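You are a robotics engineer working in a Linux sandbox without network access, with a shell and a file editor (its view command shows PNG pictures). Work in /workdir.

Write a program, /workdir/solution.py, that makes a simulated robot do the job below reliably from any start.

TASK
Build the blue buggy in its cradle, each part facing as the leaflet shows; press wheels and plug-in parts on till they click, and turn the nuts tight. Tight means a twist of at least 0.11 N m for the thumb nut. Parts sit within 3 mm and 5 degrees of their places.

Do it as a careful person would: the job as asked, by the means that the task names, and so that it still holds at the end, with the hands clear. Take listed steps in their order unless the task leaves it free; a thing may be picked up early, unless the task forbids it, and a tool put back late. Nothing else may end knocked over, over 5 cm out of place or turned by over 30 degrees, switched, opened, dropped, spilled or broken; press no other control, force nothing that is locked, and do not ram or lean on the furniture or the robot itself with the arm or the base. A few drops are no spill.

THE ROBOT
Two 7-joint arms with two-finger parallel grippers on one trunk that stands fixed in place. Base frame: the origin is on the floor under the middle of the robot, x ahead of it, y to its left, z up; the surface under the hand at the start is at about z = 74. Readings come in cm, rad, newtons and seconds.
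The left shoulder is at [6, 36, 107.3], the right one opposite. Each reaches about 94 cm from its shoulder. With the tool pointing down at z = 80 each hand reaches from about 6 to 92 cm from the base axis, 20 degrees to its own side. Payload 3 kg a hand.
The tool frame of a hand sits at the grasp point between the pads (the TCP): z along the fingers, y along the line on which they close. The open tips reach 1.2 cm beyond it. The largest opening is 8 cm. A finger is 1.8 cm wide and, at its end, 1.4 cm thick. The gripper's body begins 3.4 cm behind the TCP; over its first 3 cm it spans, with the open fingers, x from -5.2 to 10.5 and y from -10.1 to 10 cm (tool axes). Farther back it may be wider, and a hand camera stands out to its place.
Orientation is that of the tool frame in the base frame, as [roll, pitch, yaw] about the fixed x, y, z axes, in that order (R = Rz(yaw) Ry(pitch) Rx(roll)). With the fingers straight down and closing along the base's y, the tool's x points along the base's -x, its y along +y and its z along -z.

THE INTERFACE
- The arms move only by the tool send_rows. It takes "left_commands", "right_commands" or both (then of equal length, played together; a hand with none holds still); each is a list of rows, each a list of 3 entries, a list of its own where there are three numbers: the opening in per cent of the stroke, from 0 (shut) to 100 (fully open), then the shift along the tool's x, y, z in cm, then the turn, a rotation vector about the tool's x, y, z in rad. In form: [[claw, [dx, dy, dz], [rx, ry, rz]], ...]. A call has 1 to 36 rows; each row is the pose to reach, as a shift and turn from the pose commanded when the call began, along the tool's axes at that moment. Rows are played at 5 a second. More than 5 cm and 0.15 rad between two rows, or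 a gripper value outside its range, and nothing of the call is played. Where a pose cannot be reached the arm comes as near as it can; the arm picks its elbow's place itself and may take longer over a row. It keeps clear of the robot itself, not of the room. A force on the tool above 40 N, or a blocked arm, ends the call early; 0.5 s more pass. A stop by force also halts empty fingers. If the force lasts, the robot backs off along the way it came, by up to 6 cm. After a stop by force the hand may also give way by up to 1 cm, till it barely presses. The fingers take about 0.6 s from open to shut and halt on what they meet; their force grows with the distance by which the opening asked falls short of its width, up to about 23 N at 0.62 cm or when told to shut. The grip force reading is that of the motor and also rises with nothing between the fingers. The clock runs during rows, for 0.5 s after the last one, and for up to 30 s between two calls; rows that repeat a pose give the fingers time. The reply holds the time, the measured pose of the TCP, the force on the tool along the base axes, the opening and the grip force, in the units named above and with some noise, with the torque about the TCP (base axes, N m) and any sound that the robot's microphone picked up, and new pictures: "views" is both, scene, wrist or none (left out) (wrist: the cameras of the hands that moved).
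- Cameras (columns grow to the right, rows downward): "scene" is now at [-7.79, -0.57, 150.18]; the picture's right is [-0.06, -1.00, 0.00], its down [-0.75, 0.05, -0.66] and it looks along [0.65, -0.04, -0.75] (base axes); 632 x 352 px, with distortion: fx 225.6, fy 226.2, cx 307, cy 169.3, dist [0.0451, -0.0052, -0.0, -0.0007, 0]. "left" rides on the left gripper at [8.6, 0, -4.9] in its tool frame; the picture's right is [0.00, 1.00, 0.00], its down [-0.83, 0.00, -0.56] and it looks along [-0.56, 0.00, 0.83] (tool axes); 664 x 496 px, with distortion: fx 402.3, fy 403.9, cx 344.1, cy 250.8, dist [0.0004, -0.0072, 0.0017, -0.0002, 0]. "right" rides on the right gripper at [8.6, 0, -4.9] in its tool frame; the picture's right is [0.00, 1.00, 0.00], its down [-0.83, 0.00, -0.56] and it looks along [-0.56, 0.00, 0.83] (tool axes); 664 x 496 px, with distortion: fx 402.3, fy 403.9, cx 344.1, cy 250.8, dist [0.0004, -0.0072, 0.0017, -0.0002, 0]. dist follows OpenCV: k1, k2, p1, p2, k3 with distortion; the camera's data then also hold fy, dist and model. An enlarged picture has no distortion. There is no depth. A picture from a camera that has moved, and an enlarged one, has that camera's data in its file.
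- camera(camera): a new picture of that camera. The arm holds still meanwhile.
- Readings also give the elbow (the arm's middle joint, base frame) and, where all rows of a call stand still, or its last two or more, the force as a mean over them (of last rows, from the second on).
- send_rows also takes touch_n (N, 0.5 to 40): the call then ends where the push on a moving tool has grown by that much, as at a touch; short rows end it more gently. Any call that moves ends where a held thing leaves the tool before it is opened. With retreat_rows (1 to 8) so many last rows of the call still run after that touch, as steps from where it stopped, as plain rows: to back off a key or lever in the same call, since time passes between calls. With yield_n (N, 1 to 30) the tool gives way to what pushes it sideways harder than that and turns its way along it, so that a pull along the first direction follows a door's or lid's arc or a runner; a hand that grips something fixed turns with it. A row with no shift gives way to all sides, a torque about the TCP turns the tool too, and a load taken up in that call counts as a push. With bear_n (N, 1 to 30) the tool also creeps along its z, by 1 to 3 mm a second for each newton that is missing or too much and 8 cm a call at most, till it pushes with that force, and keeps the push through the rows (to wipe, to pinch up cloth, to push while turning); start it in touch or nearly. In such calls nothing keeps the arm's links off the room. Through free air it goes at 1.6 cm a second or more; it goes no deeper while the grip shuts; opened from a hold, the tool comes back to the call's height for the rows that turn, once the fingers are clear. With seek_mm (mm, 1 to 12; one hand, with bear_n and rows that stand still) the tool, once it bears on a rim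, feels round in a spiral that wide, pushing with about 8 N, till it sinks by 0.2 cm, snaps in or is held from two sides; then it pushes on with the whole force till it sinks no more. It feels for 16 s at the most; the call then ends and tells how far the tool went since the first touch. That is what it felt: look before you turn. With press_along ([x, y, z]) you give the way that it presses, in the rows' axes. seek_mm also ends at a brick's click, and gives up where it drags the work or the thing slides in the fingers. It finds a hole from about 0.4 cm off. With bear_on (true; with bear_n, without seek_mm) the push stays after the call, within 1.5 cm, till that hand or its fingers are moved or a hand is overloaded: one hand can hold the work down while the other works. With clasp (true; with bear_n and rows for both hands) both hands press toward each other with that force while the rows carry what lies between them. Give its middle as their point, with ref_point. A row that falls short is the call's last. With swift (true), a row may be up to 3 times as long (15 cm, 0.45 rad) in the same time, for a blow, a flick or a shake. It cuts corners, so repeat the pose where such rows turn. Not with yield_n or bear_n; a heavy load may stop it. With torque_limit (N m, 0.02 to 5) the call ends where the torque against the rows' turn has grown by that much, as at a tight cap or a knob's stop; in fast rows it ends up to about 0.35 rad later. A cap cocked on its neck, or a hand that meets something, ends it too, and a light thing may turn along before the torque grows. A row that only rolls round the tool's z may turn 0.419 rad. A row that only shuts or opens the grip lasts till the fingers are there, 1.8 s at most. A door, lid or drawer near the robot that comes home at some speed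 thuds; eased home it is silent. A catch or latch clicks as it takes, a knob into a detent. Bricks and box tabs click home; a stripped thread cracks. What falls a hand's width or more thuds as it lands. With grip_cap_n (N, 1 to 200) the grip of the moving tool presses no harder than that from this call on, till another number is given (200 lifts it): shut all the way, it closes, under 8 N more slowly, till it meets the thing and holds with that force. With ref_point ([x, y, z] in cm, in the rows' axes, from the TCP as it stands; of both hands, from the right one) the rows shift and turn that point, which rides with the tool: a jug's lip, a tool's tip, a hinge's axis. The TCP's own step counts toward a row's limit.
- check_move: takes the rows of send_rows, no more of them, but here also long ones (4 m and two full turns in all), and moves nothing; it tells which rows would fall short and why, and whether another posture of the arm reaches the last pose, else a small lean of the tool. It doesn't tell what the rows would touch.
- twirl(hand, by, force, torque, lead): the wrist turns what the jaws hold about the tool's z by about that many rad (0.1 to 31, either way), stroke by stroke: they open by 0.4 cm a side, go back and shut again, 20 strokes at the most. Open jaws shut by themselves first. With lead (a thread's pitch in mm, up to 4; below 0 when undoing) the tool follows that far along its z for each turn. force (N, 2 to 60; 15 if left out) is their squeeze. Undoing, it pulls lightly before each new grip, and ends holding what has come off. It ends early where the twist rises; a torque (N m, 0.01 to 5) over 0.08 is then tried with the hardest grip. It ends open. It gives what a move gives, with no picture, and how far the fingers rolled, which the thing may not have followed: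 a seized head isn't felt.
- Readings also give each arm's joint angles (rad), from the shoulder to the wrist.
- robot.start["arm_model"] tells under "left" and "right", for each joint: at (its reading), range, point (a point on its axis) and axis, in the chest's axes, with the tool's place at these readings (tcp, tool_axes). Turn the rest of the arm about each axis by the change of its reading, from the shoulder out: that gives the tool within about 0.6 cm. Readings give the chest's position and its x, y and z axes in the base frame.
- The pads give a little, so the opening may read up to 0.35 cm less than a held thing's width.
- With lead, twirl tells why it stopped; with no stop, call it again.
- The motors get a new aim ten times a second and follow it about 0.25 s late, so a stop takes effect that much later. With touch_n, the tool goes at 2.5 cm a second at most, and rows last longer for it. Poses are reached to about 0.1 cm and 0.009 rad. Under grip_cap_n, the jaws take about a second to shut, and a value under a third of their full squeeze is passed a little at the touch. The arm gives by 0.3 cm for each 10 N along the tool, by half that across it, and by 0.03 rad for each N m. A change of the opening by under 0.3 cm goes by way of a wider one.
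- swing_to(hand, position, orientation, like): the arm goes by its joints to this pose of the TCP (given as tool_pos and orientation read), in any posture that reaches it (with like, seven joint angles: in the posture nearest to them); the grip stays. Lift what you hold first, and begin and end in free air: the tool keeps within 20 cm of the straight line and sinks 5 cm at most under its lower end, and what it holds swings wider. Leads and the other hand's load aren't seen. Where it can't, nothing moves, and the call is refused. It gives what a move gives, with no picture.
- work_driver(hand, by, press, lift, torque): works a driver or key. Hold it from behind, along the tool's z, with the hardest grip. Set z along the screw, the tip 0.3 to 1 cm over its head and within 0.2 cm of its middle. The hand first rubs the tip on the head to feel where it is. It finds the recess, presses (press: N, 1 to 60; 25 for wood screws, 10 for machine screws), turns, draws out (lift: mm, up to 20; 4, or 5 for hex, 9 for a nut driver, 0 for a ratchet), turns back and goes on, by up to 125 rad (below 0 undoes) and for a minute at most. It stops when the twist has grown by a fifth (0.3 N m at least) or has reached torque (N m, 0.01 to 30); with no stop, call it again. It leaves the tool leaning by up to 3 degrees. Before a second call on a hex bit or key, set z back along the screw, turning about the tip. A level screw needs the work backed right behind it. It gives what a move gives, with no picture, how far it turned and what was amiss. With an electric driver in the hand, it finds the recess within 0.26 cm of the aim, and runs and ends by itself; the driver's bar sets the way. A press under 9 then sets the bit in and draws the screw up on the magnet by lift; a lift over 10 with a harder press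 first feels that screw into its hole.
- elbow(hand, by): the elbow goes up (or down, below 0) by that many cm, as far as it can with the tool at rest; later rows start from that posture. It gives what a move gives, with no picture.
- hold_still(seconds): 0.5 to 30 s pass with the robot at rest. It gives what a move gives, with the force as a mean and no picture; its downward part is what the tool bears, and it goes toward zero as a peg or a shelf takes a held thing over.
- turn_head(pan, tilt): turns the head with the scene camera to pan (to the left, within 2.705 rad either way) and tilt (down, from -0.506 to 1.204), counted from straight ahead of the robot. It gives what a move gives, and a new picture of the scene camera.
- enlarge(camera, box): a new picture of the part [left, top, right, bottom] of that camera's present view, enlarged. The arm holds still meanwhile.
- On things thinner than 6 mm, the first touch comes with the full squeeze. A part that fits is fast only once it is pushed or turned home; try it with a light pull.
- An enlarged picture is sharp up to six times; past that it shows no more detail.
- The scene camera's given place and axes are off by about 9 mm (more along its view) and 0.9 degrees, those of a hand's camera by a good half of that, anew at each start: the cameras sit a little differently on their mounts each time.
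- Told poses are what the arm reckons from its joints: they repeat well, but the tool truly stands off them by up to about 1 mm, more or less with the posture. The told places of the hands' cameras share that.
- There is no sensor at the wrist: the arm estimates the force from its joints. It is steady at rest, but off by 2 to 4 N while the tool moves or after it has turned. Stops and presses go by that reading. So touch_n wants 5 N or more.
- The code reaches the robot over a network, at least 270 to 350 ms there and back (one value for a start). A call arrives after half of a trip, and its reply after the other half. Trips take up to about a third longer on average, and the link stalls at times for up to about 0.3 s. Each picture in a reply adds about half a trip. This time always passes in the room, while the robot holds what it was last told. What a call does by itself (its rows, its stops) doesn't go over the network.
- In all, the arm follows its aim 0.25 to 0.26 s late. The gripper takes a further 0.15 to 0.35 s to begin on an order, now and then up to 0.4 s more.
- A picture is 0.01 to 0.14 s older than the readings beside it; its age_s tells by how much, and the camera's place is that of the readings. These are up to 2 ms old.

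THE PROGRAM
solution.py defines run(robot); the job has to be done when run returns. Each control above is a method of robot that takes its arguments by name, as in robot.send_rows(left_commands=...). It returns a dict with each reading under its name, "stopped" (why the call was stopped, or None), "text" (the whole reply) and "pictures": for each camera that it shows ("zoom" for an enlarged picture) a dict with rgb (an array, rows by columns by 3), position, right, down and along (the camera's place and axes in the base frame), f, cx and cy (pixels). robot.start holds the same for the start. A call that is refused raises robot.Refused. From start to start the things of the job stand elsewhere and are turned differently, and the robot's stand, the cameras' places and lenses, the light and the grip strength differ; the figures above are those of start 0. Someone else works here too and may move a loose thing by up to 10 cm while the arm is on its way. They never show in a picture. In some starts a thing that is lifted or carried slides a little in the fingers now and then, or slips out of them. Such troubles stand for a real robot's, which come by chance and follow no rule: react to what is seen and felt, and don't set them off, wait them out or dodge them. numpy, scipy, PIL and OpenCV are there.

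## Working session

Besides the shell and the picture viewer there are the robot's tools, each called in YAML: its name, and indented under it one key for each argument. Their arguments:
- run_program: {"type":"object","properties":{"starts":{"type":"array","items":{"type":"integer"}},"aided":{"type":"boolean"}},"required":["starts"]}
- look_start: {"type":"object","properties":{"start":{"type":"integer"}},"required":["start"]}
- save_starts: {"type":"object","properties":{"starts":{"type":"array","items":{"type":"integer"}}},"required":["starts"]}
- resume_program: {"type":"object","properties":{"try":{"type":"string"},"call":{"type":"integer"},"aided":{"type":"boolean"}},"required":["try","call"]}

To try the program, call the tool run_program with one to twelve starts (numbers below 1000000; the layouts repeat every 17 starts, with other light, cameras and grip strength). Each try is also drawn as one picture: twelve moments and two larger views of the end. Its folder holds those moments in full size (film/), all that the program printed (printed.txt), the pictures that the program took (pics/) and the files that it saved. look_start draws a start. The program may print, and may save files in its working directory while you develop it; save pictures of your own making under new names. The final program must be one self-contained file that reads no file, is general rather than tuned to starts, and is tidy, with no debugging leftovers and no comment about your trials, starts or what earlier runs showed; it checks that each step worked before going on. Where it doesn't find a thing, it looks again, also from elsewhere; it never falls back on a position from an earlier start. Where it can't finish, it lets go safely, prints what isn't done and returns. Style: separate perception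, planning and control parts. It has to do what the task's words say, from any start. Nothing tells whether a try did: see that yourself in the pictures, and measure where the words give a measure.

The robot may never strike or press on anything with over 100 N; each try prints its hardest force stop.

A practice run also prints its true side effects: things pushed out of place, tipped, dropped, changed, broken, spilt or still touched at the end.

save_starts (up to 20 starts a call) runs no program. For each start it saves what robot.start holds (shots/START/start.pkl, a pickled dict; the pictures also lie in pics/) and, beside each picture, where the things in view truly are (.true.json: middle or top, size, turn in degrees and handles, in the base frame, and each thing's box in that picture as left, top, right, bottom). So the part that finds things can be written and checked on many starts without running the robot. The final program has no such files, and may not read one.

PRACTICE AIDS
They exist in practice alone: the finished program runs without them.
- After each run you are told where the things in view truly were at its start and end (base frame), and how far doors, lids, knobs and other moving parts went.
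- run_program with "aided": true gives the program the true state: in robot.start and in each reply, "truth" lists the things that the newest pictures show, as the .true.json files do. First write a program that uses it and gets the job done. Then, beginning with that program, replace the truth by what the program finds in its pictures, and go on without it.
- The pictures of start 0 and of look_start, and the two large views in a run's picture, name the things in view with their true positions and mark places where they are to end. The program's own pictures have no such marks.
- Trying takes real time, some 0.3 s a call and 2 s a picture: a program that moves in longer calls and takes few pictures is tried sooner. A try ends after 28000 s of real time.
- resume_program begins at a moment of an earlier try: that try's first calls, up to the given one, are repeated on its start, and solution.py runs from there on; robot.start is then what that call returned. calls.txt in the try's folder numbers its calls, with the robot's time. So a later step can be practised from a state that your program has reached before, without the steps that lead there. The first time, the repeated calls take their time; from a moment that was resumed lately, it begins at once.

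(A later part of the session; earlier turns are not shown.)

```bash
cd /workdir; python dev/lg.py 43 2>&1 | cut -c1-220 | head -120
```

```text
== 205 L1
334 933s PLAN computer [25.1 -12.9 76.1] [-90 0 102] q0.89 | l lean45 w6.6 c2.5 | r lean0 w4.2 c0.0 [1. 0.] HANDOVER 2s
398 1068s confirm False strip [30.8 39.9 76.6] [0 0 125] q0.94 [0. 0. 0.] [0. 0. 0.] q [-0.01 0.55]
398 1068s TROUBLE the strip does not lie as it did
406 1084s forgot strip [30.8 39.9 76.6] [0 0 125] q0.00
414 1101s held [-1.04 0. 0.32] [-0. -16.7 0. ] q [0.63 0.95]
418 1114s SEEK [0.09 0.38 -0.7 ] [0.3 -0.3 0. ]
418 1114s push False [0.11 0.4 -1.09] [0.3 -0.2 0.4] dF [1. -1.6 3.4]
422 1127s SEEK [-0.02 0.38 -0.65] [0.2 -0. 0. ]
422 1127s push False [-0.01 0.37 -1.11] [0.1 -0.3 0.1] dF [4.2 1.3 2.4]
426 1140s SEEK [0.02 0.48 -0.66] [-0.2 0.3 0.1]
426 1140s push False [0.08 0.42 -1.18] [-0.2 0.4 0.1] dF [-5.8 -0.8 7.6]
428 1142s held [-0.01 -0.03 -0.04] [0. -7.4 -0.1] q [0.9 0.98]
432 1155s SEEK [-0.15 0.43 -0.68] [0.1 -0. 0.2]
432 1155s push False [-0.13 0.32 -1.19] [0.4 0. 0. ] dF [-0.8 0.8 -3.2]
433 1157s TROUBLE the strip does not go home
495 1281s END real 2082s cpu 122s
== 206 L2
44 121s SEEK [0.13 -0.09 -0.87] [0.5 -0.5 0.2]
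109 247s swing_to stopped (left hand): the held thing left the tool F [1.3, -0.5, 0.7]
109 247s TROUBLE the spacer slipped in the fingers
250 669s PLAN nut [36. 42.5 74.4] [0 0 -152] q0.90 | l lean0 w2.0 c3.3 | l lean0 w2.0 c0.3 [-5.8 -3.6] 0s
259 689s held [-0.1 0.06 -0.22] [0. -0.1 -0. ] q [0.94 0.93] err [0.17 -0.12 -0.06]
284 812s PLAN nut [24.9 30.3 74.5] [-180 0 -6] q0.97 | l lean11 w2.0 c5.0 | l lean11 w2.0 c0.6 SPOT 4s
284 812s TROUBLE the left arm has no free way
297 840s PLAN nut [24.9 30.4 74.6] [180 0 53] q0.98 | l lean11 w2.0 c5.2 | l lean11 w2.0 c0.9 SPOT 4s
306 866s TROUBLE the left hand fell 1.8 cm short (None)
307 867s TROUBLE the left hand fell 1.8 cm short (None)
308 868s TROUBLE the left hand fell 1.8 cm short (None)
309 870s TROUBLE the left hand fell 1.8 cm short (None)
310 871s TROUBLE the left hand fell 1.8 cm short (None)
311 872s TROUBLE the left hand fell 1.8 cm short (None)
312 873s TROUBLE the left hand fell 1.8 cm short (None)
322 886s END real 1638s cpu 100s
== 209 L5
30 50s PLAN sensor [26.3 -2.2 76. ] [-50 0 88] q0.84 | r lean29 w1.5 c1.4 | r lean11 w1.5 c0.9 SPOT 0s
47 118s confirm False motor [34.6 -6.7 76.8] [0 0 -97] q0.90 err[-2.53 -5.39 -0.11] [-2.65 0.18 0.04] [118.8 -135.2 0.1] q [-0.07 0.17]
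47 118s TROUBLE the motor does not lie as it did
55 133s forgot motor [34.6 -6.7 76.8] [0 0 -97] q0.00 err[-2.53 -5.39 -0.11]
93 210s TROUBLE the battery slipped in the fingers
94 211s swing_to stopped (right hand): the held thing left the tool F [0.4, 0.3, 0.3]
94 211s TROUBLE the battery slipped in the fingers
106 236s PLAN battery [45.8 17.3 76.9] [-90 0 120] q0.98 | l lean11 w3.3 c1.8 | r lean11 w2.4 c0.5 [0. 0.] HANDOVER 2s
108 244s TROUBLE the left arm has no free way
119 272s PLAN battery [45.7 17.4 76.9] [-90 0 120] q1.06 | l lean34 w3.3 c2.7 | r lean22 w2.4 c1.8 [0. 0.] HANDOVER 2s
203 436s PLAN deck [51.3 -7.4 77.2] [0 0 -176] q0.95 | r lean0 w3.8 c0.6 | r lean0 w3.8 c1.6 SPOT 1s
339 920s PLAN nut [29.2 29.6 76.3] [0 0 84] q0.87 | l lean34 w2.0 c1.3 | l lean34 w2.0 c1.0 SPOT 3s
488 1308s confirm False strip [64.4 34. 74.7] [0 0 -135] q0.82 [0. 0. 0.] [0. 0. 0.] q [0.35 0.34]
488 1308s TROUBLE the strip does not lie as it did
503 1342s confirm True strip [64.4 33.9 74.7] [0 0 46] q0.79 [-0.03 0.01 -0. ] [0. 0. -0.3] q [0.5 0.55]
537 1412s END real 2223s cpu 129s
== 213 L9
87 183s TROUBLE the spacer slipped in the fingers
140 284s PLAN driver [44.2 2. 76.9] [0 0 62] q0.92 | r lean0 w1.6 c0.0 | r lean0 w1.6 c0.0 SPOT 18s
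153 326s PLAN wheel [57.1 48.5 74.6] [0 0 29] q1.06 | l lean0 w5.8 c0.6 | l lean0 w5.8 c0.0 SPOT 17s
189 419s TROUBLE the deck slipped in the fingers
192 424s held [-0.06 -0.01 0.66] [-0.1 3.4 0.1] q [0.61 0.96] err [-0.07 0.01 0.04]
212 463s examine deck [62.5 -11.4 77.3] [0 0 150] q1.12 err[0.13 -0.01 -0.12] 2 moved 0.74 0.05
293 744s PLAN nut [80.4 35.9 74.5] [0 0 -83] q0.96 | l lean11 w2.0 c0.9 | l lean11 w2.0 c0.3 SPOT 4s
303 768s TROUBLE the nut slipped in the fingers
311 783s stock: missing ['nut'] chassis [58. 11.14 78.41]
350 926s PLAN nut [69.1 8.5 76.3] [0 0 15] q0.98 | r lean22 w2.0 c1.2 | r lean23 w2.0 c0.6 SPOT 2s
451 1192s swing_to stopped (right hand): the held thing left the tool heard: thud F [-2.3, 0.5, -0.4]
451 1192s TROUBLE the computer slipped in the fingers
505 1300s PLAN sensor [78.1 -15.6 74.8] [-60 -90 -64] q1.10 | r lean0 w2.9 c0.7 | r lean0 w2.9 c0.3 SPOT 4s
522 1336s PLAN sensor [46.8 -5.6 76.6] [116 -90 1] q1.08 | r lean23 w4.4 c0.8 | r lean68 w4.4 c2.2 SPOT 1s
531 1354s held [-0.03 0.05 0.21] [0.3 3.5 0.5] q [0.72 0.91] err [0.06 -0.01 -0.06]
587 1470s END real 2244s cpu 168s
== 214 L10
30 48s PLAN wheel [36.6 4.3 75.4] [23 12 -115] q0.96 | r lean4 w5.8 c0.5 | r lean23 w5.8 c0.7 SPOT 2s
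78 170s PLAN battery [58. 49.4 75.1] [-90 0 9] q1.07 | l lean23 w3.3 c0.5 | r lean11 w2.4 c0.4 [0. 0.] HANDOVER 2s
125 273s TROUBLE the spacer slipped in the fingers
186 390s PLAN spacer [36. 30.9 74.5] [-180 -90 -175] q1.03 | r lean23 w1.2 c3.0 | r lean67 w1.2 c2.4 [-5.8 -3.6] 6s
203 431s seated spacer [-0.07 0.02 0.46] [-0.2 -0.7 -0.2] q0.93
222 470s SEEK [-0.01 0.07 -1.37] [-0.5 -0.6 -0.3]
434 1152s PLAN sensor [41. -26.6 74.8] [-178 90 108] q0.87 | r lean23 w4.4 c2.0 | r lean68 w4.4 c2.9 SPOT 1s
482 1252s seated strip [-0.02 -0.03 -0.09] [1.5 0.1 -0.3] q0.60
500 1292s END real 2073s cpu 122s
== 215 L11
30 48s PLAN wheel [26.9 -16.7 75.5] [28 -1 -88] q0.99 | l lean6 w5.8 c1.6 | l lean22 w5.8 c0.7 SPOT 2s
331 924s PLAN wheel [30.1 4.3 76.4] [0 0 35] q1.09 | r lean11 w5.8 c0.9 | r lean11 w5.8 c0.6 SPOT 4s
431 1132s seated strip [-0.01 -0.02 -0.07] [1.7 -0.5 0.1] q0.52
449 1171s END real 1974s cpu 108s
== 216 L12
51 120s TROUBLE the motor slipped in the fingers
67 150s held [0.09 0.03 -0.22] [0.3 -0.7 -0.1] q [0.78 0.88] err [0.06 -0.01 -0.07]
82 184s swing_to stopped (left hand): the held thing left the tool heard: thud F [2.8, 1.4, 1.9]
82 184s TROUBLE the battery slipped in the fingers
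99 221s confirm True battery [58.9 3.3 77.3] [0 0 -17] q0.85 err[0.01 -0.02 -0.09] [-0.16 -0.42 0.01] [-0. -0.1 -3.5] q [0.44 1.07]
100 224s TROUBLE the left hand fell 0.2 cm short (None)
112 247s PLAN deck [60. -19.1 77.2] [0 0 0] q0.99 | r lean0 w1.4 c0.2 | r lean0 w1.4 c0.1 SPOT 10s
125 284s PLAN battery [58.9 3.3 77.4] [0 0 -17] q1.07 | r lean30 w2.4 c1.6 | r lean30 w2.4 c1.2 SPOT 11s
473 1271s PLAN strip [39. 3.1 76.5] [0 0 167] q0.94 | l lean0 w1.2 c0.1 | l lean0 w1.2 c0.0 SPOT 2s
507 1343s END real 2103s cpu 130s
== 217 L13
157 327s seated deck [-0.06 0.06 0.17] [0. -0. 0.] q0.99
167 344s held [0.19 -0.02 -0.25] [-0. 0.1 0. ] q [0.94 1.04] err [-0.09 -0. 0.04]
261 723s PLAN nut [26. 19. 74.4] [0 0 -177] q0.92 | l lean23 w2.0 c1.2 | l lean23 w2.0 c0.6 SPOT 2s
271 743s held [0.18 -0.04 -0.22] [0.4 0.6 0.2] q [0.92 0.99] err [-0.06 0.01 0.12]
331 935s PLAN wheel [28.2 -35.6 76.3] [0 0 145] q0.97 | r lean34 w5.8 c3.9 | r lean58 w5.8 c1.9 [-2.81 -4.9 ] 2s
338 953s TROUBLE swing_to was refused: it found no way there; nothing moved
383 1044s PLAN sensor [50.8 -48.1 74.7] [166 90 83] q0.89 | r lean0 w4.4 c1.1 | r lean0 w4.4 c0.7 SPOT 4s
400 1084s PLAN sensor [51.4 -25.7 76.5] [-179 90 -172] q0.96 | r lean34 w4.4 c2.4 | r lean56 w4.4 c2.6 SPOT 1s
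456 1199s held [-0.15 0.02 0.08] [0.2 3.8 0.1] q [0.99 1.06]
464 1217s END real 2040s cpu 112s
== 218 L14
30 47s PLAN wheel [26.8 -22.3 75.5] [0 -27 -1] q0.87 | l lean18 w5.8 c1.7 | l lean45 w5.8 c1.2 SPOT 2s
176 368s SEEK [-0.2 0. -0.05] [0.4 -0.1 0.6]
247 645s PLAN nut [35.4 39.9 76.3] [0 0 -154] q1.00 | l lean0 w2.0 c3.4 | l lean0 w2.0 c0.3 [5.8 3.6] 1s
281 784s PLAN nut [54.4 11.1 76.3] [0 0 -26] q0.85 | l lean11 w2.0 c0.6 | l lean11 w2.0 c0.5 SPOT 2s
390 1071s PLAN driver [42.1 -30.6 75.3] [-36 0 -102] q0.89 | l lean0 w1.6 c1.9 | l lean36 w1.6 c1.5 SPOT 5s
402 1101s held [-0.17 0.01 -0.12] [0.1 6.2 0.3] q [0.72 0.88] err [0.1 -0.04 0.04]
456 1212s seated strip [-0.02 -0.02 -0.07] [1.6 -0.5 -0.3] q0.54
474 1245s END real 2068s cpu 126s
== 223 L2
157 319s buggy 0.25 [-0.04 0.02 0.01] [-0. 0.1 0. ] True
230 614s PLAN nut [35.9 42.5 74.5] [0 0 -158] q0.90 | l lean0 w2.0 c3.3 | l lean0 w2.0 c0.3 [-5.8 -3.6] 1s
264 758s PLAN nut [24.9 30.3 74.5] [0 0 95] q0.83 | l lean34 w2.0 c2.1 | l lean34 w2.0 c1.0 SPOT 3s
281 792s PLAN nut [45.8 23.1 76.4] [180 0 -49] q1.03 | l lean0 w2.0 c0.9 | r lean0 w2.0 c0.5 [-5.8 3.6] HANDOVER 3s
333 983s TROUBLE swing_to was refused: it found no way there; nothing moved
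```

```bash
cd /workdir; cat src/f_control.py
```

```text
# ======================================================================================
# Control
# ======================================================================================

class Trouble(Exception):
    """A step did not work, and may be tried again."""


class Refusal(Trouble):
    """The robot would not carry out a call."""


class Slip(Trouble):
    """A part has left the fingers, or has tipped over between them."""


class Stuck(Exception):
    """The job cannot go on."""


class Hand:
    """One arm's controls and readings in terms of poses, and what its fingers hold."""

    def __init__(self, robot, name, linkage, readings, sounds):
        self.robot, self.name, self.linkage, self.readings, self.sounds = robot, name, linkage, readings, sounds
        self.opening, self.mount_error = 8.0, np.eye(4)
        self.kind = self.grip = None

    def call(self, control, **arguments):
        try:
            reply = getattr(self.robot, control)(**arguments)
        except self.robot.Refused as refusal:
            raise Refusal(f'{control} was refused: {refusal}') from None
        self.readings.update(reply)
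        self.sounds.update((reply.get('heard') or '').split(', '))
        return reply

    @property
    def tool(self):
        axes = Rotation.from_euler('xyz', self.readings[self.name + '_orientation'])
        return pose(axes.as_matrix(), self.readings[self.name + '_tool_pos'])

    @property
    def joints(self):
        return np.array(self.readings[self.name + '_joint angles'])

    @property
    def gap(self):
        return self.readings[self.name + '_finger_gap']

    @property
    def force(self):
        return np.array(self.readings[self.name + '_force'])

    @property
    def load(self):
        return Part(self.kind.shape, self.tool @ inverse(self.grip.pose), self.kind)

    def holds(self, grip):
        return -0.45 < self.gap - grip.width < 0.25

    def bodies(self):
        return [Body(fingers(round(self.gap, 1)), self.tool), Body(PALM, self.tool)] + ([self.load] if self.kind else [])

    def points(self):
        """Rows of a point on the hand or its load, and the room that it needs."""
        points = hand_points(round(self.gap, 1), round(self.gap, 1))
        return np.r_[points, np.insert(apply(inverse(self.grip.pose), self.kind.shape.skin), 3, 0.1, 1)] if self.kind else points

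    def send(self, rows, **options):
        """Plays rows of opening (cm), shift and turn."""
        rows = [[float(100 * gap / 8), np.array(move, float).tolist(), np.array(spin, float).tolist()] for gap, move, spin in rows]
        return self.call('send_rows', **{self.name + '_commands': rows}, **options)

    def move(self, *legs, **options):
        """Goes in straight lines by legs of tool pose and cm per row."""
        rows, last = [], np.zeros(6)
        for target, pace in legs:
            step = step_between(np.eye(4), inverse(self.tool) @ target)
            count = int(max(np.linalg.norm((step - last)[:3]) / pace, np.linalg.norm((step - last)[3:]) / 0.12)) + 1
            rows += [(self.opening, row[:3], row[3:]) for row in np.linspace(last, step, min(count, 36 // len(legs)) + 1)[1:]]
            last = step
        return self.send(rows, **options)

    def reach(self, *legs, within=0.3, **options):
        """Like move, through what should be free air."""
        stopped = self.move(*legs, **options)['stopped']
        distance, angle = apart(self.tool, legs[-1][0])
        if distance > within or angle > 0.05:
            raise Trouble(f'the {self.name} hand fell {distance:.1f} cm short ({stopped})')

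    def seek(self, direction, force):
        """Presses along a direction, and feels round for the way in."""
        return self.send([(self.opening, 0 * Z, 0 * Z)] * 8, bear_n=force, seek_mm=4,
                         press_along=(direction @ self.tool[:3, :3]).tolist())

    def set_fingers(self, opening, **options):
        self.opening = min(8, opening)
        self.send([(self.opening, 0 * Z, 0 * Z)], **options)

    def close_on(self, kind, grip):
        self.set_fingers(0, grip_cap_n=200)
        if not self.holds(grip):
            raise Trouble(f'the fingers closed to {self.gap:.1f} cm on the {kind.name}')
        self.kind, self.grip = kind, grip

    def check_load(self):
        if self.kind and (self.gap < 0.3 or not self.holds(self.grip)):
            self.grip = replace(self.grip, width=round(self.gap, 1))
            raise Slip(f'the {self.kind.name} slipped in the fingers')

    def release(self, opening):
        self.kind = self.grip = None
        self.set_fingers(opening)

    def swing(self, joints):
        tool = self.linkage.tool_at(joints)
        reply = self.call('swing_to', hand=self.name, position=tool[:3, 3].tolist(), like=joints.tolist(),
                          orientation=Rotation.from_matrix(tool[:3, :3]).as_euler('xyz').tolist())
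        self.check_load()
        if apart(self.tool, tool)[0] > 1.5:
            raise Trouble(f'the {self.name} arm did not get there ({reply["stopped"]})')

    def look(self, others=(), at=None, radius=None):
        """A view from the hand's camera, enlarged round a point if one is given."""
        if at is None:
            picture = self.call('camera', camera=self.name)['pictures'][self.name]
        else:
            whole = self.robot.start['pictures'][self.name]
            size, local = np.array(whole['rgb'].shape[1::-1]), apply(inverse(self.tool @ CAMERA_MOUNT), at)
            half = size * np.clip(whole['f'] * radius / local[2] / size[1], 0.12, 0.5)
            centre = np.clip((whole['cx'], whole['cy']) + whole['f'] * local[:2] / local[2], half, size - half)
            box = [int(v) for v in (*(centre - half), *(centre + half))]
            picture = self.call('enlarge', camera=self.name, box=box)['pictures']['zoom']
        return View(picture, self.mount_error, [self.bodies()[0], *others])

    def winding(self, tool, stroke):
        """Of a tool pose and its twin half a turn on, the one that leaves the wrist room for a stroke, and the roll to it."""
        sense = np.sign(self.linkage.axes[6] @ self.linkage.tool[:3, 2])
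        back, ahead = np.sort(sense * (np.array([self.linkage.lowest[6], self.linkage.highest[6]]) - self.joints[6]))
        roll = rotvec_of(inverse(self.tool) @ tool)[2]
        wind = min((angle for angle in roll + np.pi * np.arange(-2, 3) if back + 0.1 < angle < ahead - stroke - 0.1), key=abs)
        return tool @ turn((wind - roll) * Z), wind

    def slips_round(self):
        """Whether the nut between the open fingers withstands all the twist that their squeeze can put on it.

        The pads then ride over its knurls, and the gap changes as they go round.
        """
        gaps, steps = [], (0, 0.2, 0.2, 0.2, 0.2)
        for angle in steps:
            self.send([(0, 0 * Z, angle * Z)])
            gaps.append(self.gap)
        self.send(rolls(self.opening, 0, -sum(steps)))
        return np.ptp(gaps[1:]) > 0.045


def rolls(gap, start, end):
    """Rows that roll the tool between two angles."""
    return [(gap, 0 * Z, angle * Z) for angle in np.linspace(start, end, int(abs(end - start) / 0.4) + 2)]


class Builder:
    """Carries out the steps of the leaflet, and checks each by sight, touch and sound."""

    # Where each hand's camera looks from: x and y (to its own side) of the aim, heading, elevation, distance.
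    SURVEY = [(0, 30, 0, 62, 40), (0, 32, 60, 55, 36), (0, 4, 28, 45, 30), (-3, 4, 0, 70, 36),
              (0, 8, -80, 40, 30), (3, 0, -140, 62, 32), (2, 32, -120, 66, 40)]
    HOVER = 5.0
    # The thread's pitch, and the tool's height over the deck while it turns a nut.
    NUT_PITCH, NUT_HOLD = 0.08, 1.7
    # With this squeeze (N) the pads slip round a nut at about 0.25 N m: twice what is asked, and too little to strip it.
    NUT_SQUEEZE = 24
    # In this grip (N) a part can follow its catch as it clicks.
    CLICK_SQUEEZE = 18

    def __init__(self, robot):
        self.world = World(find_chassis(View(robot.start['pictures']['scene'])))
        self.planner = Planner(robot.start, self.world)
        readings, self.sounds = dict(robot.start), set()
        self.hands = {name: Hand(robot, name, self.planner.linkages[name], readings, self.sounds) for name in HANDS}
        self.stance = Stance()

    # ---- getting about

    def other(self, hand):
        return next(other for other in self.hands.values() if other is not hand)

    def eased(self, hand, tool):
        return self.planner.eased(hand.name, tool, hand.joints).tool

    def rise(self, hand):
        """Lifts a hand straight up till it is over everything on the table."""
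        top = self.planner.aloft(hand.tool, hand.points())
        height = top[2, 3] - hand.tool[2, 3]
        if height > 0.5:
            clear = self.eased(hand, above(hand.tool, min(height, 2.5)))
            hand.reach((clear, 0.9), (self.eased(hand, self.planner.aloft(clear, hand.points())), 3.5), within=1)
            hand.check_load()

    def travel(self, stance, tool=None):
        """Swings an arm into a stance's posture, with its hand at or over a tool pose."""
        hand = self.hands[stance.hand]
        self.rise(hand)
        tool = self.planner.aloft(stance.tool if tool is None else tool, hand.points())
        goal = self.planner.eased(hand.name, tool, stance.joints)
        route = goal and self.planner.route(hand.name, hand.joints, goal.joints, hand.points(), self.other(hand).bodies())
        if not route:
            raise Trouble(f'the {hand.name} arm has no free way')
        while route:
            try:
                hand.swing(route[0])
                route.pop(0)
            except Refusal:
                if np.abs(route[0] - hand.joints).max() > 0.25:
                    route.insert(0, (hand.joints + route[0]) / 2)
                else:
                    hand.reach((hand.linkage.tool_at(route.pop(0)), 2), within=1)
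        return hand

    def rest(self, hand):
        stance = self.planner.rests[hand.name]
        if apart(hand.tool, stance.tool)[0] > 2:
            self.travel(stance)

    def go(self, stance, tool=None):
        """Like travel, with the other arm put out of the way first."""
        if not stance:
            raise Trouble('no posture reaches there')
        self.rest(self.other(self.hands[stance.hand]))
        self.stance = stance
        return self.travel(stance, tool)

    # ---- looking

    def look_from(self, stances, at=None, radius=None):
        """Views from those of the stances that can be reached."""
        views = []
        for stance in stances:
            try:
                hand = self.go(stance)
                if hand.opening < 8:
                    hand.set_fingers(8)
                views.append(hand.look((), at, radius))
            except Trouble:
                continue
        return views

    def sweep(self, name, veer=0):
        """Views of one hand's half of the table."""
        side = HANDS[name]
        return self.look_from(
            self.planner.viewpoint(name, apply(self.world.board, (x, y * side, 0)), (heading + veer) * side * DEG, elevation * DEG, distance, 0.5)
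            for x, y, heading, elevation, distance in self.SURVEY)

    def circle(self, point, count, elevation, distance, radius=None):
        """Views of a point from several sides, by the hand that has it easiest."""
        first = min((self.planner.viewpoint(name, point, 0, elevation, distance, 3) for name in HANDS),
                    key=lambda stance: stance.cost + 0.4 * (stance.hand != self.stance.hand))
        if not first:
            return []
        along = (first.tool @ CAMERA_MOUNT)[:3, 2]
        headings = np.arctan2(along[1], along[0]) - HANDS[first.hand] * np.radians([90, -80][:count - 1])
        others = [self.planner.viewpoint(first.hand, point, heading, elevation, distance, 0.6) for heading in headings]
        return self.look_from([first, *others], point if radius else None, radius)

    def survey(self):
        """Finds the chassis, the cameras' true mounts, the board, the leaflet and the parts."""
        world = self.world
        for veer in 0, 25:
            views = {name: self.sweep(name, veer) for name in HANDS}
            everything = sum(views.values(), [])
            for view in everything:
                view.expect(world.fixtures()[:2])
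            chassis, errors, counts = calibrate(search_level(CHASSIS, world.chassis, everything, (7, 7, 0.15)), views)
            world.board = world.buggy[0].pose = chassis
            if min(counts) >= 3:
                break
        else:
            raise Stuck('the chassis was not found')
        for hand in self.hands.values():
            hand.mount_error = errors[hand.name]
            for view in views[hand.name]:
                view.pose, view.tints = view.told @ hand.mount_error, None
        world.find_board(everything)
        world.find_leaflet(everything)
        world.take_stock(everything)

    def review(self, views):
        if views:
            self.world.forget_absent(views)
            self.world.take_stock(views)

    def locate(self, kind, places):
        """Makes sure of the loose parts of a kind, after a look round places where things may have moved.

        While parts are missing, it looks over the whole table again, each time from elsewhere.
        """
        for k, place in enumerate(places):
            if all(np.linalg.norm((place - other)[:2]) > 10 for other in places[:k]):
                self.review(self.circle(np.r_[place[:2], TABLE_HEIGHT + 3], 3, 58 * DEG, 31))
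        for veer, name in itertools.product((30, -30, 0), HANDS):
            for part in self.world.parts(kind):
                if not (part.examined or part.upright and part.quality > 0.7):
                    self.world.examine(part, self.circle(part.middle, 2, 50 * DEG, 23, part.shape.radius + 3))
            if self.world.parts(kind) and not (places and self.world.missing(kind)):
                return
            self.review(self.sweep(name, veer))
        if not self.world.parts(kind):
            raise Stuck(f'no {kind.name} is in sight')

    def check_grip(self, hand, others=()):
        """Sees how the load sits in the fingers, and gives the view."""
        view = hand.look(others)
        hand.check_load()
        held = self.world.find_held(hand.load, hand.tool, view)
        if held.quality < World.POOR:
            raise Trouble(f'the {hand.kind.name} does not sit in the fingers as it should')
        hand.grip = replace(hand.grip, pose=inverse(held.pose) @ hand.tool)
        return view

    # ---- handling

    def take(self, part, stance):
        hover = self.planner.eased(stance.hand, above(stance.tool, self.HOVER), stance.joints).tool
        hand = self.go(stance, hover)
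        hand.opening = stance.opening
        hand.reach((hover, 3), within=0.5)
        grip = inverse(part.pose) @ stance.tool
        if not self.world.confirm(part, hand.look()):
            raise Trouble(f'the {part.kind.name} does not lie as it did')
        tool = part.pose @ grip
        if room(tool, hand_points(stance.grip.width + 0.1, stance.opening), self.world.bodies(part)) < -0.5:
            raise Trouble(f'the fingers have no room at the {part.kind.name}')
        hand.reach((self.eased(hand, above(tool, 3)), 1), (tool, 0.5), touch_n=8, within=0.2)
        hand.close_on(part.kind, stance.grip)
        self.world.loose.remove(part)
        self.rise(hand)

    def hand_over(self, give, receive):
        giver = self.travel(give)
        giver.reach((give.tool, 2))
        grip = inverse(giver.load.pose) @ receive.tool
        self.check_grip(giver)
        taker = self.other(giver)
        taker.set_fingers(receive.opening)
        tool = giver.load.pose @ grip
        if room(tool, hand_points(receive.grip.width, receive.opening), giver.bodies()[:2]) < 0:
            raise Trouble(f'the {giver.kind.name} has slid out of the other hand\'s reach')
        self.travel(receive, tool @ shift(-Planner.RUN_UP * Z))
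        taker.reach((tool @ shift(-4 * Z), 1), (tool, 0.5), touch_n=8, within=0.2)
        taker.close_on(giver.kind, receive.grip)
        giver.release(give.opening)
        giver.reach((giver.tool @ shift(-Planner.RUN_UP * Z), 1.5), within=1)
        taker.check_load()

    def set_down(self, stance):
        """Puts a hand's load on the board, with allowance for how it has slid in the fingers."""
        hand, tool = self.go(stance), stance.tool
        hand.reach((shift(2.5 * Z) @ tool, 2.5))
        hand.check_load()
        held = self.world.find_held(hand.load, hand.tool, hand.look())
        adjusted = nearest_twin(hand.kind, tool @ inverse(stance.grip.pose), held.pose) @ inverse(held.pose) @ hand.tool
        if held.quality > World.FAIR and room(adjusted, hand_points(stance.grip.width, stance.opening), self.world.bodies()) > 0:
            tool = adjusted
        hand.move((shift(0.8 * Z) @ tool, 0.5), (shift(-0.05 * Z) @ tool, 0.2), touch_n=9)
        self.world.loose.append(hand.load)
        hand.release(stance.opening)
        self.rise(hand)

    def aim(self, hand, seat):
        """The tool pose that seats the load, from one view of both the load and the buggy."""
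        if not self.world.follow_buggy([self.check_grip(hand)], [hand.load]):
            raise Trouble('the buggy is not where it was')
        return nearest_twin(hand.kind, self.world.chassis @ seat, hand.load.pose) @ hand.grip.pose

    def line_up(self, hand, seat):
        """Brings the load to just before its seat, and gives the tool pose that seats it."""
        before = shift(self.world.outward(hand.kind, seat) * (hand.kind.travel + 0.6))
        for _ in range(4):
            goal = self.aim(hand, seat)
            if room(shift(hand.kind.thread * Z) @ goal, hand_points(hand.grip.width, hand.grip.width), self.world.bodies()) < -0.5:
                raise Trouble(f'the {hand.kind.name} has slid too far in the fingers')
            distance, angle = apart(hand.tool, before @ goal)
            if distance < 0.3 and angle < 0.04:
                return goal
            hand.reach((shift(Z * min(distance, 2) / 2) @ before @ goal, 2), (before @ goal, 0.5))
        raise Trouble(f'the {hand.kind.name} does not stay still in the fingers')

    def press_unheld(self, hand, outward, goal):
        """Starts the load on its plug, presses it home with open fingertips and tells whether it clicked.

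        This spares the part under it, which the catch would pull out if the grip held the load back.
        """
        started = shift(0.35 * outward) @ goal
        hand.move((started, 0.12), touch_n=9, grip_cap_n=self.CLICK_SQUEEZE)
        hand.check_load()
        if 'snap' not in self.sounds and (hand.tool - started)[:3, 3] @ outward < 0.17:
            hand.set_fingers(hand.grip.width + 0.4)
            hand.move((shift(-1.2 * outward) @ goal, 0.08), touch_n=11)
            if 'snap' not in self.sounds:
                hand.set_fingers(0)
        return 'snap' in self.sounds

    def push_home(self, hand, seat, goal, harder):
        """Slides the load onto its seat, and tells whether it went all the way, with a click if it should."""
        kind = hand.kind
        outward = self.world.outward(kind, seat)
        beyond, force, squeeze = (0.45, 11, self.CLICK_SQUEEZE + 3 * harder) if kind.joint == 'clicks' else (0.15, 7, 200)
        legs = (kind.travel + 0.45, 0.15), (kind.thread + 0.2, 0.12 + kind.travel / 15), (kind.thread - beyond - 0.1 * harder, 0.08)

        def home():
            hand.check_load()
            if kind.joint == 'clicks':
                return 'snap' in self.sounds
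            return (hand.tool[:3, 3] - goal[:3, 3]) @ outward < kind.thread + 0.17

        self.sounds.discard('snap')
        if hand.grip.width == kind.ledge and self.press_unheld(hand, outward, goal):
            return True
        hand.move(*((shift(outward * height) @ goal, pace) for height, pace in legs), touch_n=force + 2 * harder, grip_cap_n=squeeze)
        if not home():
            hand.seek(-outward, force + 2 * harder)
        return home()

    def screw_down(self, hand, seat, nut):
        """Runs a nut down its thread, and tells whether it is tight.

        It goes by quarter turns, in which the fingers stay fore and aft of the nut and so clear of the sockets.
        """
        stroke, deck = np.pi / 2, (self.world.chassis @ seat)[2, 3]
        hold, wind = hand.winding(pose(self.world.chassis[:3, :3], (*nut.pose[:2, 3], deck + self.NUT_HOLD))
                                  @ OVER @ turn(stroke / 2 * Z), stroke)
        hand.opening = opening = 2.7
        hand.reach((shift(0.7 * Z) @ hold @ turn(-wind * Z), 0.5))
        hand.send(rolls(opening, 0, wind))
        hand.reach((hold, 0.5))
        turns_left = min(nut.pose[2, 3] - deck + 0.15, nut.kind.thread) / self.NUT_PITCH + 0.5
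        while turns_left > -3:
            hand.send(3 * (rolls(0, 0, stroke) + rolls(opening, stroke, 0)), grip_cap_n=self.NUT_SQUEEZE)
            if hand.gap < opening - 0.2 or apart(hand.tool, hold)[1] > 0.1:
                hand.set_fingers(opening)
                return False
            turns_left -= 0.75
            if turns_left <= 0 and hand.slips_round():
                return True
        return False

    def inspect(self, hand, kind, seat):
        """Lifts the open hand off a seat. Gives the part that is seen there, and whether it sits true."""
        free = shift(self.world.outward(kind, seat) * [1.5, 1.5, 0]) @ hand.tool
        hand.reach((free, 0.5), (above(free, 2), 0.7), (above(free, self.HOVER), 2), within=1)
        views = [hand.look()]
        for second_look in False, True:
            if second_look:
                views = self.circle(part.middle, 2, 45 * DEG, 23, 8) or views
            if not self.world.follow_buggy(views, [Body(kind.shape, self.world.chassis @ seat)]) and second_look:
                raise Stuck('the buggy has left its cradle')
            part = self.world.find_seated(kind, seat, views)
            distance, angle = mismatch(kind, part.pose, self.world.chassis @ seat)
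            if part.quality > 0.4 and distance < 0.24 and angle < 4 * DEG:
                return part, True
        return part, False

    def tighten(self, stance, seat):
        """Screws down the nut that a hand has set on its post."""
        hand, part = self.hands[stance.hand], self.hands[stance.hand].load
        hand.release(stance.opening)
        self.world.follow_buggy([hand.look()], [part])
        astray = ((self.world.chassis @ seat)[:3, 3] - part.pose[:3, 3]) * [1, 1, 0]
        if np.linalg.norm(astray) > 0.2:
            part.pose = shift(astray) @ part.pose
        for attempt in range(3):
            if attempt:
                self.go(stance, shift(2 * Z) @ stance.tool)
            tight = self.screw_down(hand, seat, part)
            part, seated = self.inspect(hand, part.kind, seat)
            offset = apply(inverse(self.world.chassis @ seat), part.middle)
            if tight and seated or part.quality < 0.4 or np.hypot(*offset[:2]) > 0.3:
                return part, tight and seated
        if not seated:
            raise Stuck('a nut does not go down its thread')
        print('A nut is down on the deck, but its twist was not felt.')
        return part, True

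    def fit(self, stance, seat):
        """Puts a hand's load on a seat. If it then does not sit there, it counts as loose again."""
        kind = self.hands[stance.hand].kind
        outward = self.world.outward(kind, seat)
        hand = self.go(stance, shift(outward * (kind.travel + 0.6) + 2 * Z) @ stance.tool)
        for attempt in range(4):
            goal = self.line_up(hand, seat)
            if self.push_home(hand, seat, goal, min(attempt, 2)):
                break
            hand.reach((shift(outward * (kind.travel + 0.6)) @ goal, 0.5), within=1)
        else:
            raise Trouble(f'the {kind.name} does not go home')
        if kind.joint == 'screws':
            part, seated = self.tighten(stance, seat)
        else:
            hand.release(stance.opening)
            part, seated = self.inspect(hand, kind, seat)
        if not seated and kind.joint == 'clicks':
            print(f'The {kind.name} clicked, but was not seen to sit true.')
        elif not seated:
            self.world.loose.append(replace(part, quality=0))
            raise Trouble(f'the {kind.name} does not sit in its place')
        self.world.fill(kind, seat)

    def press_again(self, part):
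        """Pinches a part that is on the buggy, and presses it home."""
        stance = self.planner.hold_on(part)
        outward = self.world.outward(part.kind, inverse(self.world.chassis) @ part.pose)
        hand = self.go(stance, above(stance.tool, self.HOVER))
        hand.set_fingers(stance.opening)
        hand.reach((above(stance.tool, 3), 2), (stance.tool, 0.5), touch_n=8)
        hand.set_fingers(0, grip_cap_n=self.CLICK_SQUEEZE)
        hand.move((shift(-0.45 * outward) @ stance.tool, 0.08), touch_n=11)
        hand.release(stance.opening)
        self.inspect(hand, part.kind, inverse(self.world.chassis) @ part.pose)

    def mend(self):
        """After a pop, presses the parts that had clicked till the loose one clicks again. The last but one is likeliest."""
        print('Setback: something popped loose.')
        parts = [part for part in self.world.buggy[:0:-1] if part.kind.joint == 'clicks']
        for part in 2 * (parts[1::-1] + parts[2:]):
            self.sounds.clear()
            try:
                self.press_again(part)
            except Trouble:
                self.let_go()
            if 'snap' in self.sounds and 'pop' not in self.sounds:
                return
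        print('What popped loose was not heard to click again.')

    def let_go(self):
        """Frees both hands without dropping anything, and lifts them clear."""
        for hand in sorted(self.hands.values(), key=lambda hand: bool(hand.kind)):
            if hand.kind and hand.gap > 0.3:
                self.set_down(self.planner.way_down(hand.name, hand.load, hand.grip))
            elif hand.kind or hand.opening < hand.gap - 0.2:
                hand.release(hand.gap + 0.8)
            self.rise(hand)

    # ---- the job

    def carry_out(self, move):
        self.take(move.part, move.take)
        if move.give:
            self.hand_over(move.give, move.receive)
        if move.seat is None:
            self.set_down(move.leave)
            self.planner.tried.append(move.leave)
        else:
            self.fit(move.leave, move.seat)

    def install(self, kind):
        """Fills all seats of a kind. After trouble, or a view that defies fitting, it frees the hands, looks round and plans anew."""
        world, places = self.world, []
        for _ in range(8 + 3 * len(kind.seats)):
            move = Move()
            try:
                self.let_go()
                self.locate(kind, places)
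                places = []
                move = self.planner.next_move(world.parts(kind), world.open_seats(kind), self.stance.hand)
                if not move:
                    raise Trouble(f'no hand can get at the {kind.name}')
                self.carry_out(move)
            except (Trouble, ValueError) as trouble:
                print(f'Setback: {trouble}.')
                for part in [move.part] if move else world.parts(kind):
                    part.examined, part.quality = False, 0
                    places.append(part.middle)
                places += [hand.tool[:3, 3] for hand in self.hands.values() if hand.kind]
                if not isinstance(trouble, Slip):
                    self.planner.tried.append(self.stance)
            if not world.open_seats(kind):
                return
        raise Stuck(f'the {kind.name} takes too many tries')

    def build(self):
        self.survey()
        for kind in KINDS:
            self.planner.tried = []
            self.install(kind)
            if 'pop' in self.sounds:
                self.mend()

    def withdraw(self):
        self.let_go()
        for hand in sorted(self.hands.values(), key=lambda hand: hand.name != self.stance.hand):
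            self.rest(hand)


def run(robot):
    builder = Builder(robot)
    for step in builder.build, builder.withdraw:
        try:
            step()
        except Exception as trouble:
            print(f'Stopped: {trouble}.')
    left = [f'{len(seats)} x {kind.name}' for kind in KINDS if (seats := builder.world.open_seats(kind))]
    print(f'Not fitted: {", ".join(left)}.' if left else 'The buggy is built.')
```

```bash
cd /workdir; python dev/lg.py 43 223 2>&1 | cut -c1-220 | tail -12; cat src/d_kinematics.py
```

```text
434 1194s seated strip [0.01 -0.04 -0.08] [1.2 -0.6 0.3] q0.52
435 1196s PLAN strip [28. 41.7 74.5] [-90 0 59] q0.98 | l lean34 w5.6 c2.8 | l lean34 w5.6 c2.2 SPOT 6s
439 1211s send_rows stopped in row 9 (left hand): the force on the tool passed its limit at 40 N (the readings are from after the stop) F [-
444 1219s held [0.12 -0.05 -0.09] [-0.4 -3.6 0.4] q [0.85 0.94]
452 1235s PLAN strip [51. 22.7 76.3] [-90 0 89] q1.01 | l lean22 w5.6 c2.3 | r lean0 w1.2 c0.0 SPOT HANDOVER 7s
455 1250s confirm False strip [51. 22.7 76.3] [-90 0 89] q1.01 [0. 0. 0.] [0. 0. 0.] q [-0.07 0.37]
455 1250s TROUBLE the strip does not lie as it did
463 1270s forgot strip [51. 22.7 76.3] [-90 0 89] q0.00
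467 1279s PLAN strip [48.6 15. 76.2] [-90 0 90] q1.05 | r lean30 w1.6 c1.1 | r lean30 w1.6 c0.7 SPOT 5s
486 1320s PLAN strip [49.1 -10.6 76.3] [90 0 180] q1.03 | r lean34 w5.6 c2.3 | r lean34 w5.6 c3.6 SPOT 1s
503 1359s examine strip [50. -10.6 76.6] [0 0 90] q0.98 2 moved 0.77 0.40
521 1400s END real 2259s cpu 141s


# ======================================================================================
# Planning
# ======================================================================================

HANDS = {'left': 1, 'right': -1}


class Linkage:
    """The kinematics of one arm. It prefers postures with the elbow straight up."""

    MARGIN = 0.1

    def __init__(self, start, hand):
        model = start['arm_model'][hand]
        chest = pose(np.transpose(start['chest axes']), start['chest position'])
        self.zero = np.array(model['at'])
        self.lowest, self.highest = np.transpose(model['range']) + [[self.MARGIN], [-self.MARGIN]]
        self.points = apply(chest, model['point'])
        self.axes = unit(model['axis'] @ chest[:3, :3].T)
        axes = Rotation.from_matrix(chest[:3, :3] @ np.transpose(model['tool_axes']))
        self.tool = pose(axes.as_matrix(), apply(chest, model['tcp']))

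    def forward(self, joints):
        """Tool poses, joint points and joint axes for rows of joint angles."""
        R, p = np.tile(np.eye(3), (len(joints), 1, 1)), np.zeros((len(joints), 3))
        points, axes = [], []
        for point, axis, angle in zip(self.points, self.axes, (joints - self.zero).T[:, :, None, None]):
            points.append(R @ point + p)
            axes.append(R @ axis)
            K = np.cross(np.eye(3), axis)
            R = R @ (np.eye(3) + np.sin(angle) * K + (1 - np.cos(angle)) * (K @ K))
            p = points[-1] - R @ point
        tools = np.tile(np.eye(4), (len(joints), 1, 1))
        tools[:, :3, :3], tools[:, :3, 3] = R, p
        return tools @ self.tool, np.stack(points, 1), np.stack(axes, 1)

    def tool_at(self, joints):
        return self.forward(joints[None])[0][0]

    def descend(self, targets, joints, quick=False):
        """Joint angles near the given ones that reach the targets, and whether they do."""
        for posture_weight in ([] if quick else [4] * 14 + [0.5] * 4) + [0] * 6:
            tools, points, axes = self.forward(joints)
            twist = Rotation.from_matrix(targets[:, :3, :3] @ tools[:, :3, :3].transpose(0, 2, 1)).as_rotvec()
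            error = np.c_[targets[:, :3, 3] - tools[:, :3, 3], 25 * twist]
            J = np.concatenate([np.cross(axes, tools[:, None, :3, 3] - points), 25 * axes], 2)
            pull = posture_weight ** 2 * np.eye(7)[2]
            step = np.linalg.solve(J @ J.transpose(0, 2, 1) + np.diag(pull + 4),
                                   J @ error[:, :, None] - (pull * joints)[:, :, None])[:, :, 0]
            step /= np.maximum(1, np.abs(step).max(1, keepdims=True) / 0.5)
            joints = np.clip(joints + step, self.lowest, self.highest)
        return joints, np.linalg.norm(error, axis=1) < 0.15

    def solve(self, targets):
        """For each tool pose the easiest posture and its strain (infinite where there is none)."""
        targets = np.reshape(targets, (-1, 4, 4))
        guesses = np.tile([[0, 0.3, 0, 2.1, roll, 0.9, 0] for roll in (0, 1.4, -1.4)], (len(targets), 1))
        wanted = np.repeat(targets, 3, 0)
        reach = wanted[:, :3, 3] - 20 * wanted[:, :3, 2] - self.points[0]
        guesses[:, 0] = np.arctan2(reach[:, 1], reach[:, 0]) * self.axes[0, 2]
        tools, _, axes = self.forward(guesses)
        have, want = tools[:, :3, :2].transpose(0, 2, 1), wanted[:, :3, :2].transpose(0, 2, 1)
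        spin = np.arctan2(dot(np.cross(have, want).sum(1), axes[:, 6]), dot(have, want).sum(1))
        middle = (self.lowest + self.highest) / 2
        guesses[:, 6] = (spin - middle[6] + np.pi) % (2 * np.pi) - np.pi + middle[6]
        joints, reached = self.descend(wanted, np.clip(guesses, self.lowest, self.highest))
        room = np.minimum(joints - self.lowest, self.highest - joints)
        strain = (joints ** 2 @ [0, 0, 1, 0, 0.15, 0, 0.03] + 2 * np.maximum(0, 0.35 - room).sum(1)
                  + 3 * np.maximum(0, 0.3 - joints[:, 5]) + 2 * np.maximum(0, 1 - joints[:, 3]))
        strain = np.where(reached, strain, np.inf).reshape(-1, 3)
        return joints.reshape(-1, 3, 7)[np.arange(len(targets)), strain.argmin(1)], strain.min(1)

    def limbs(self, joints):
        """Points along the middle of the arm, from the elbow to the hand, for rows of joint angles."""
        tools, points, _ = self.forward(np.atleast_2d(joints))
        tips, along = tools[:, :3, 3], tools[:, :3, 2]
        forearm = [points[:, 3] + share * (points[:, 4] - points[:, 3]) for share in np.linspace(0, 1, 6)]
        return np.stack(forearm + [tips - back * along for back in (25, 19, 13)], 1)
```

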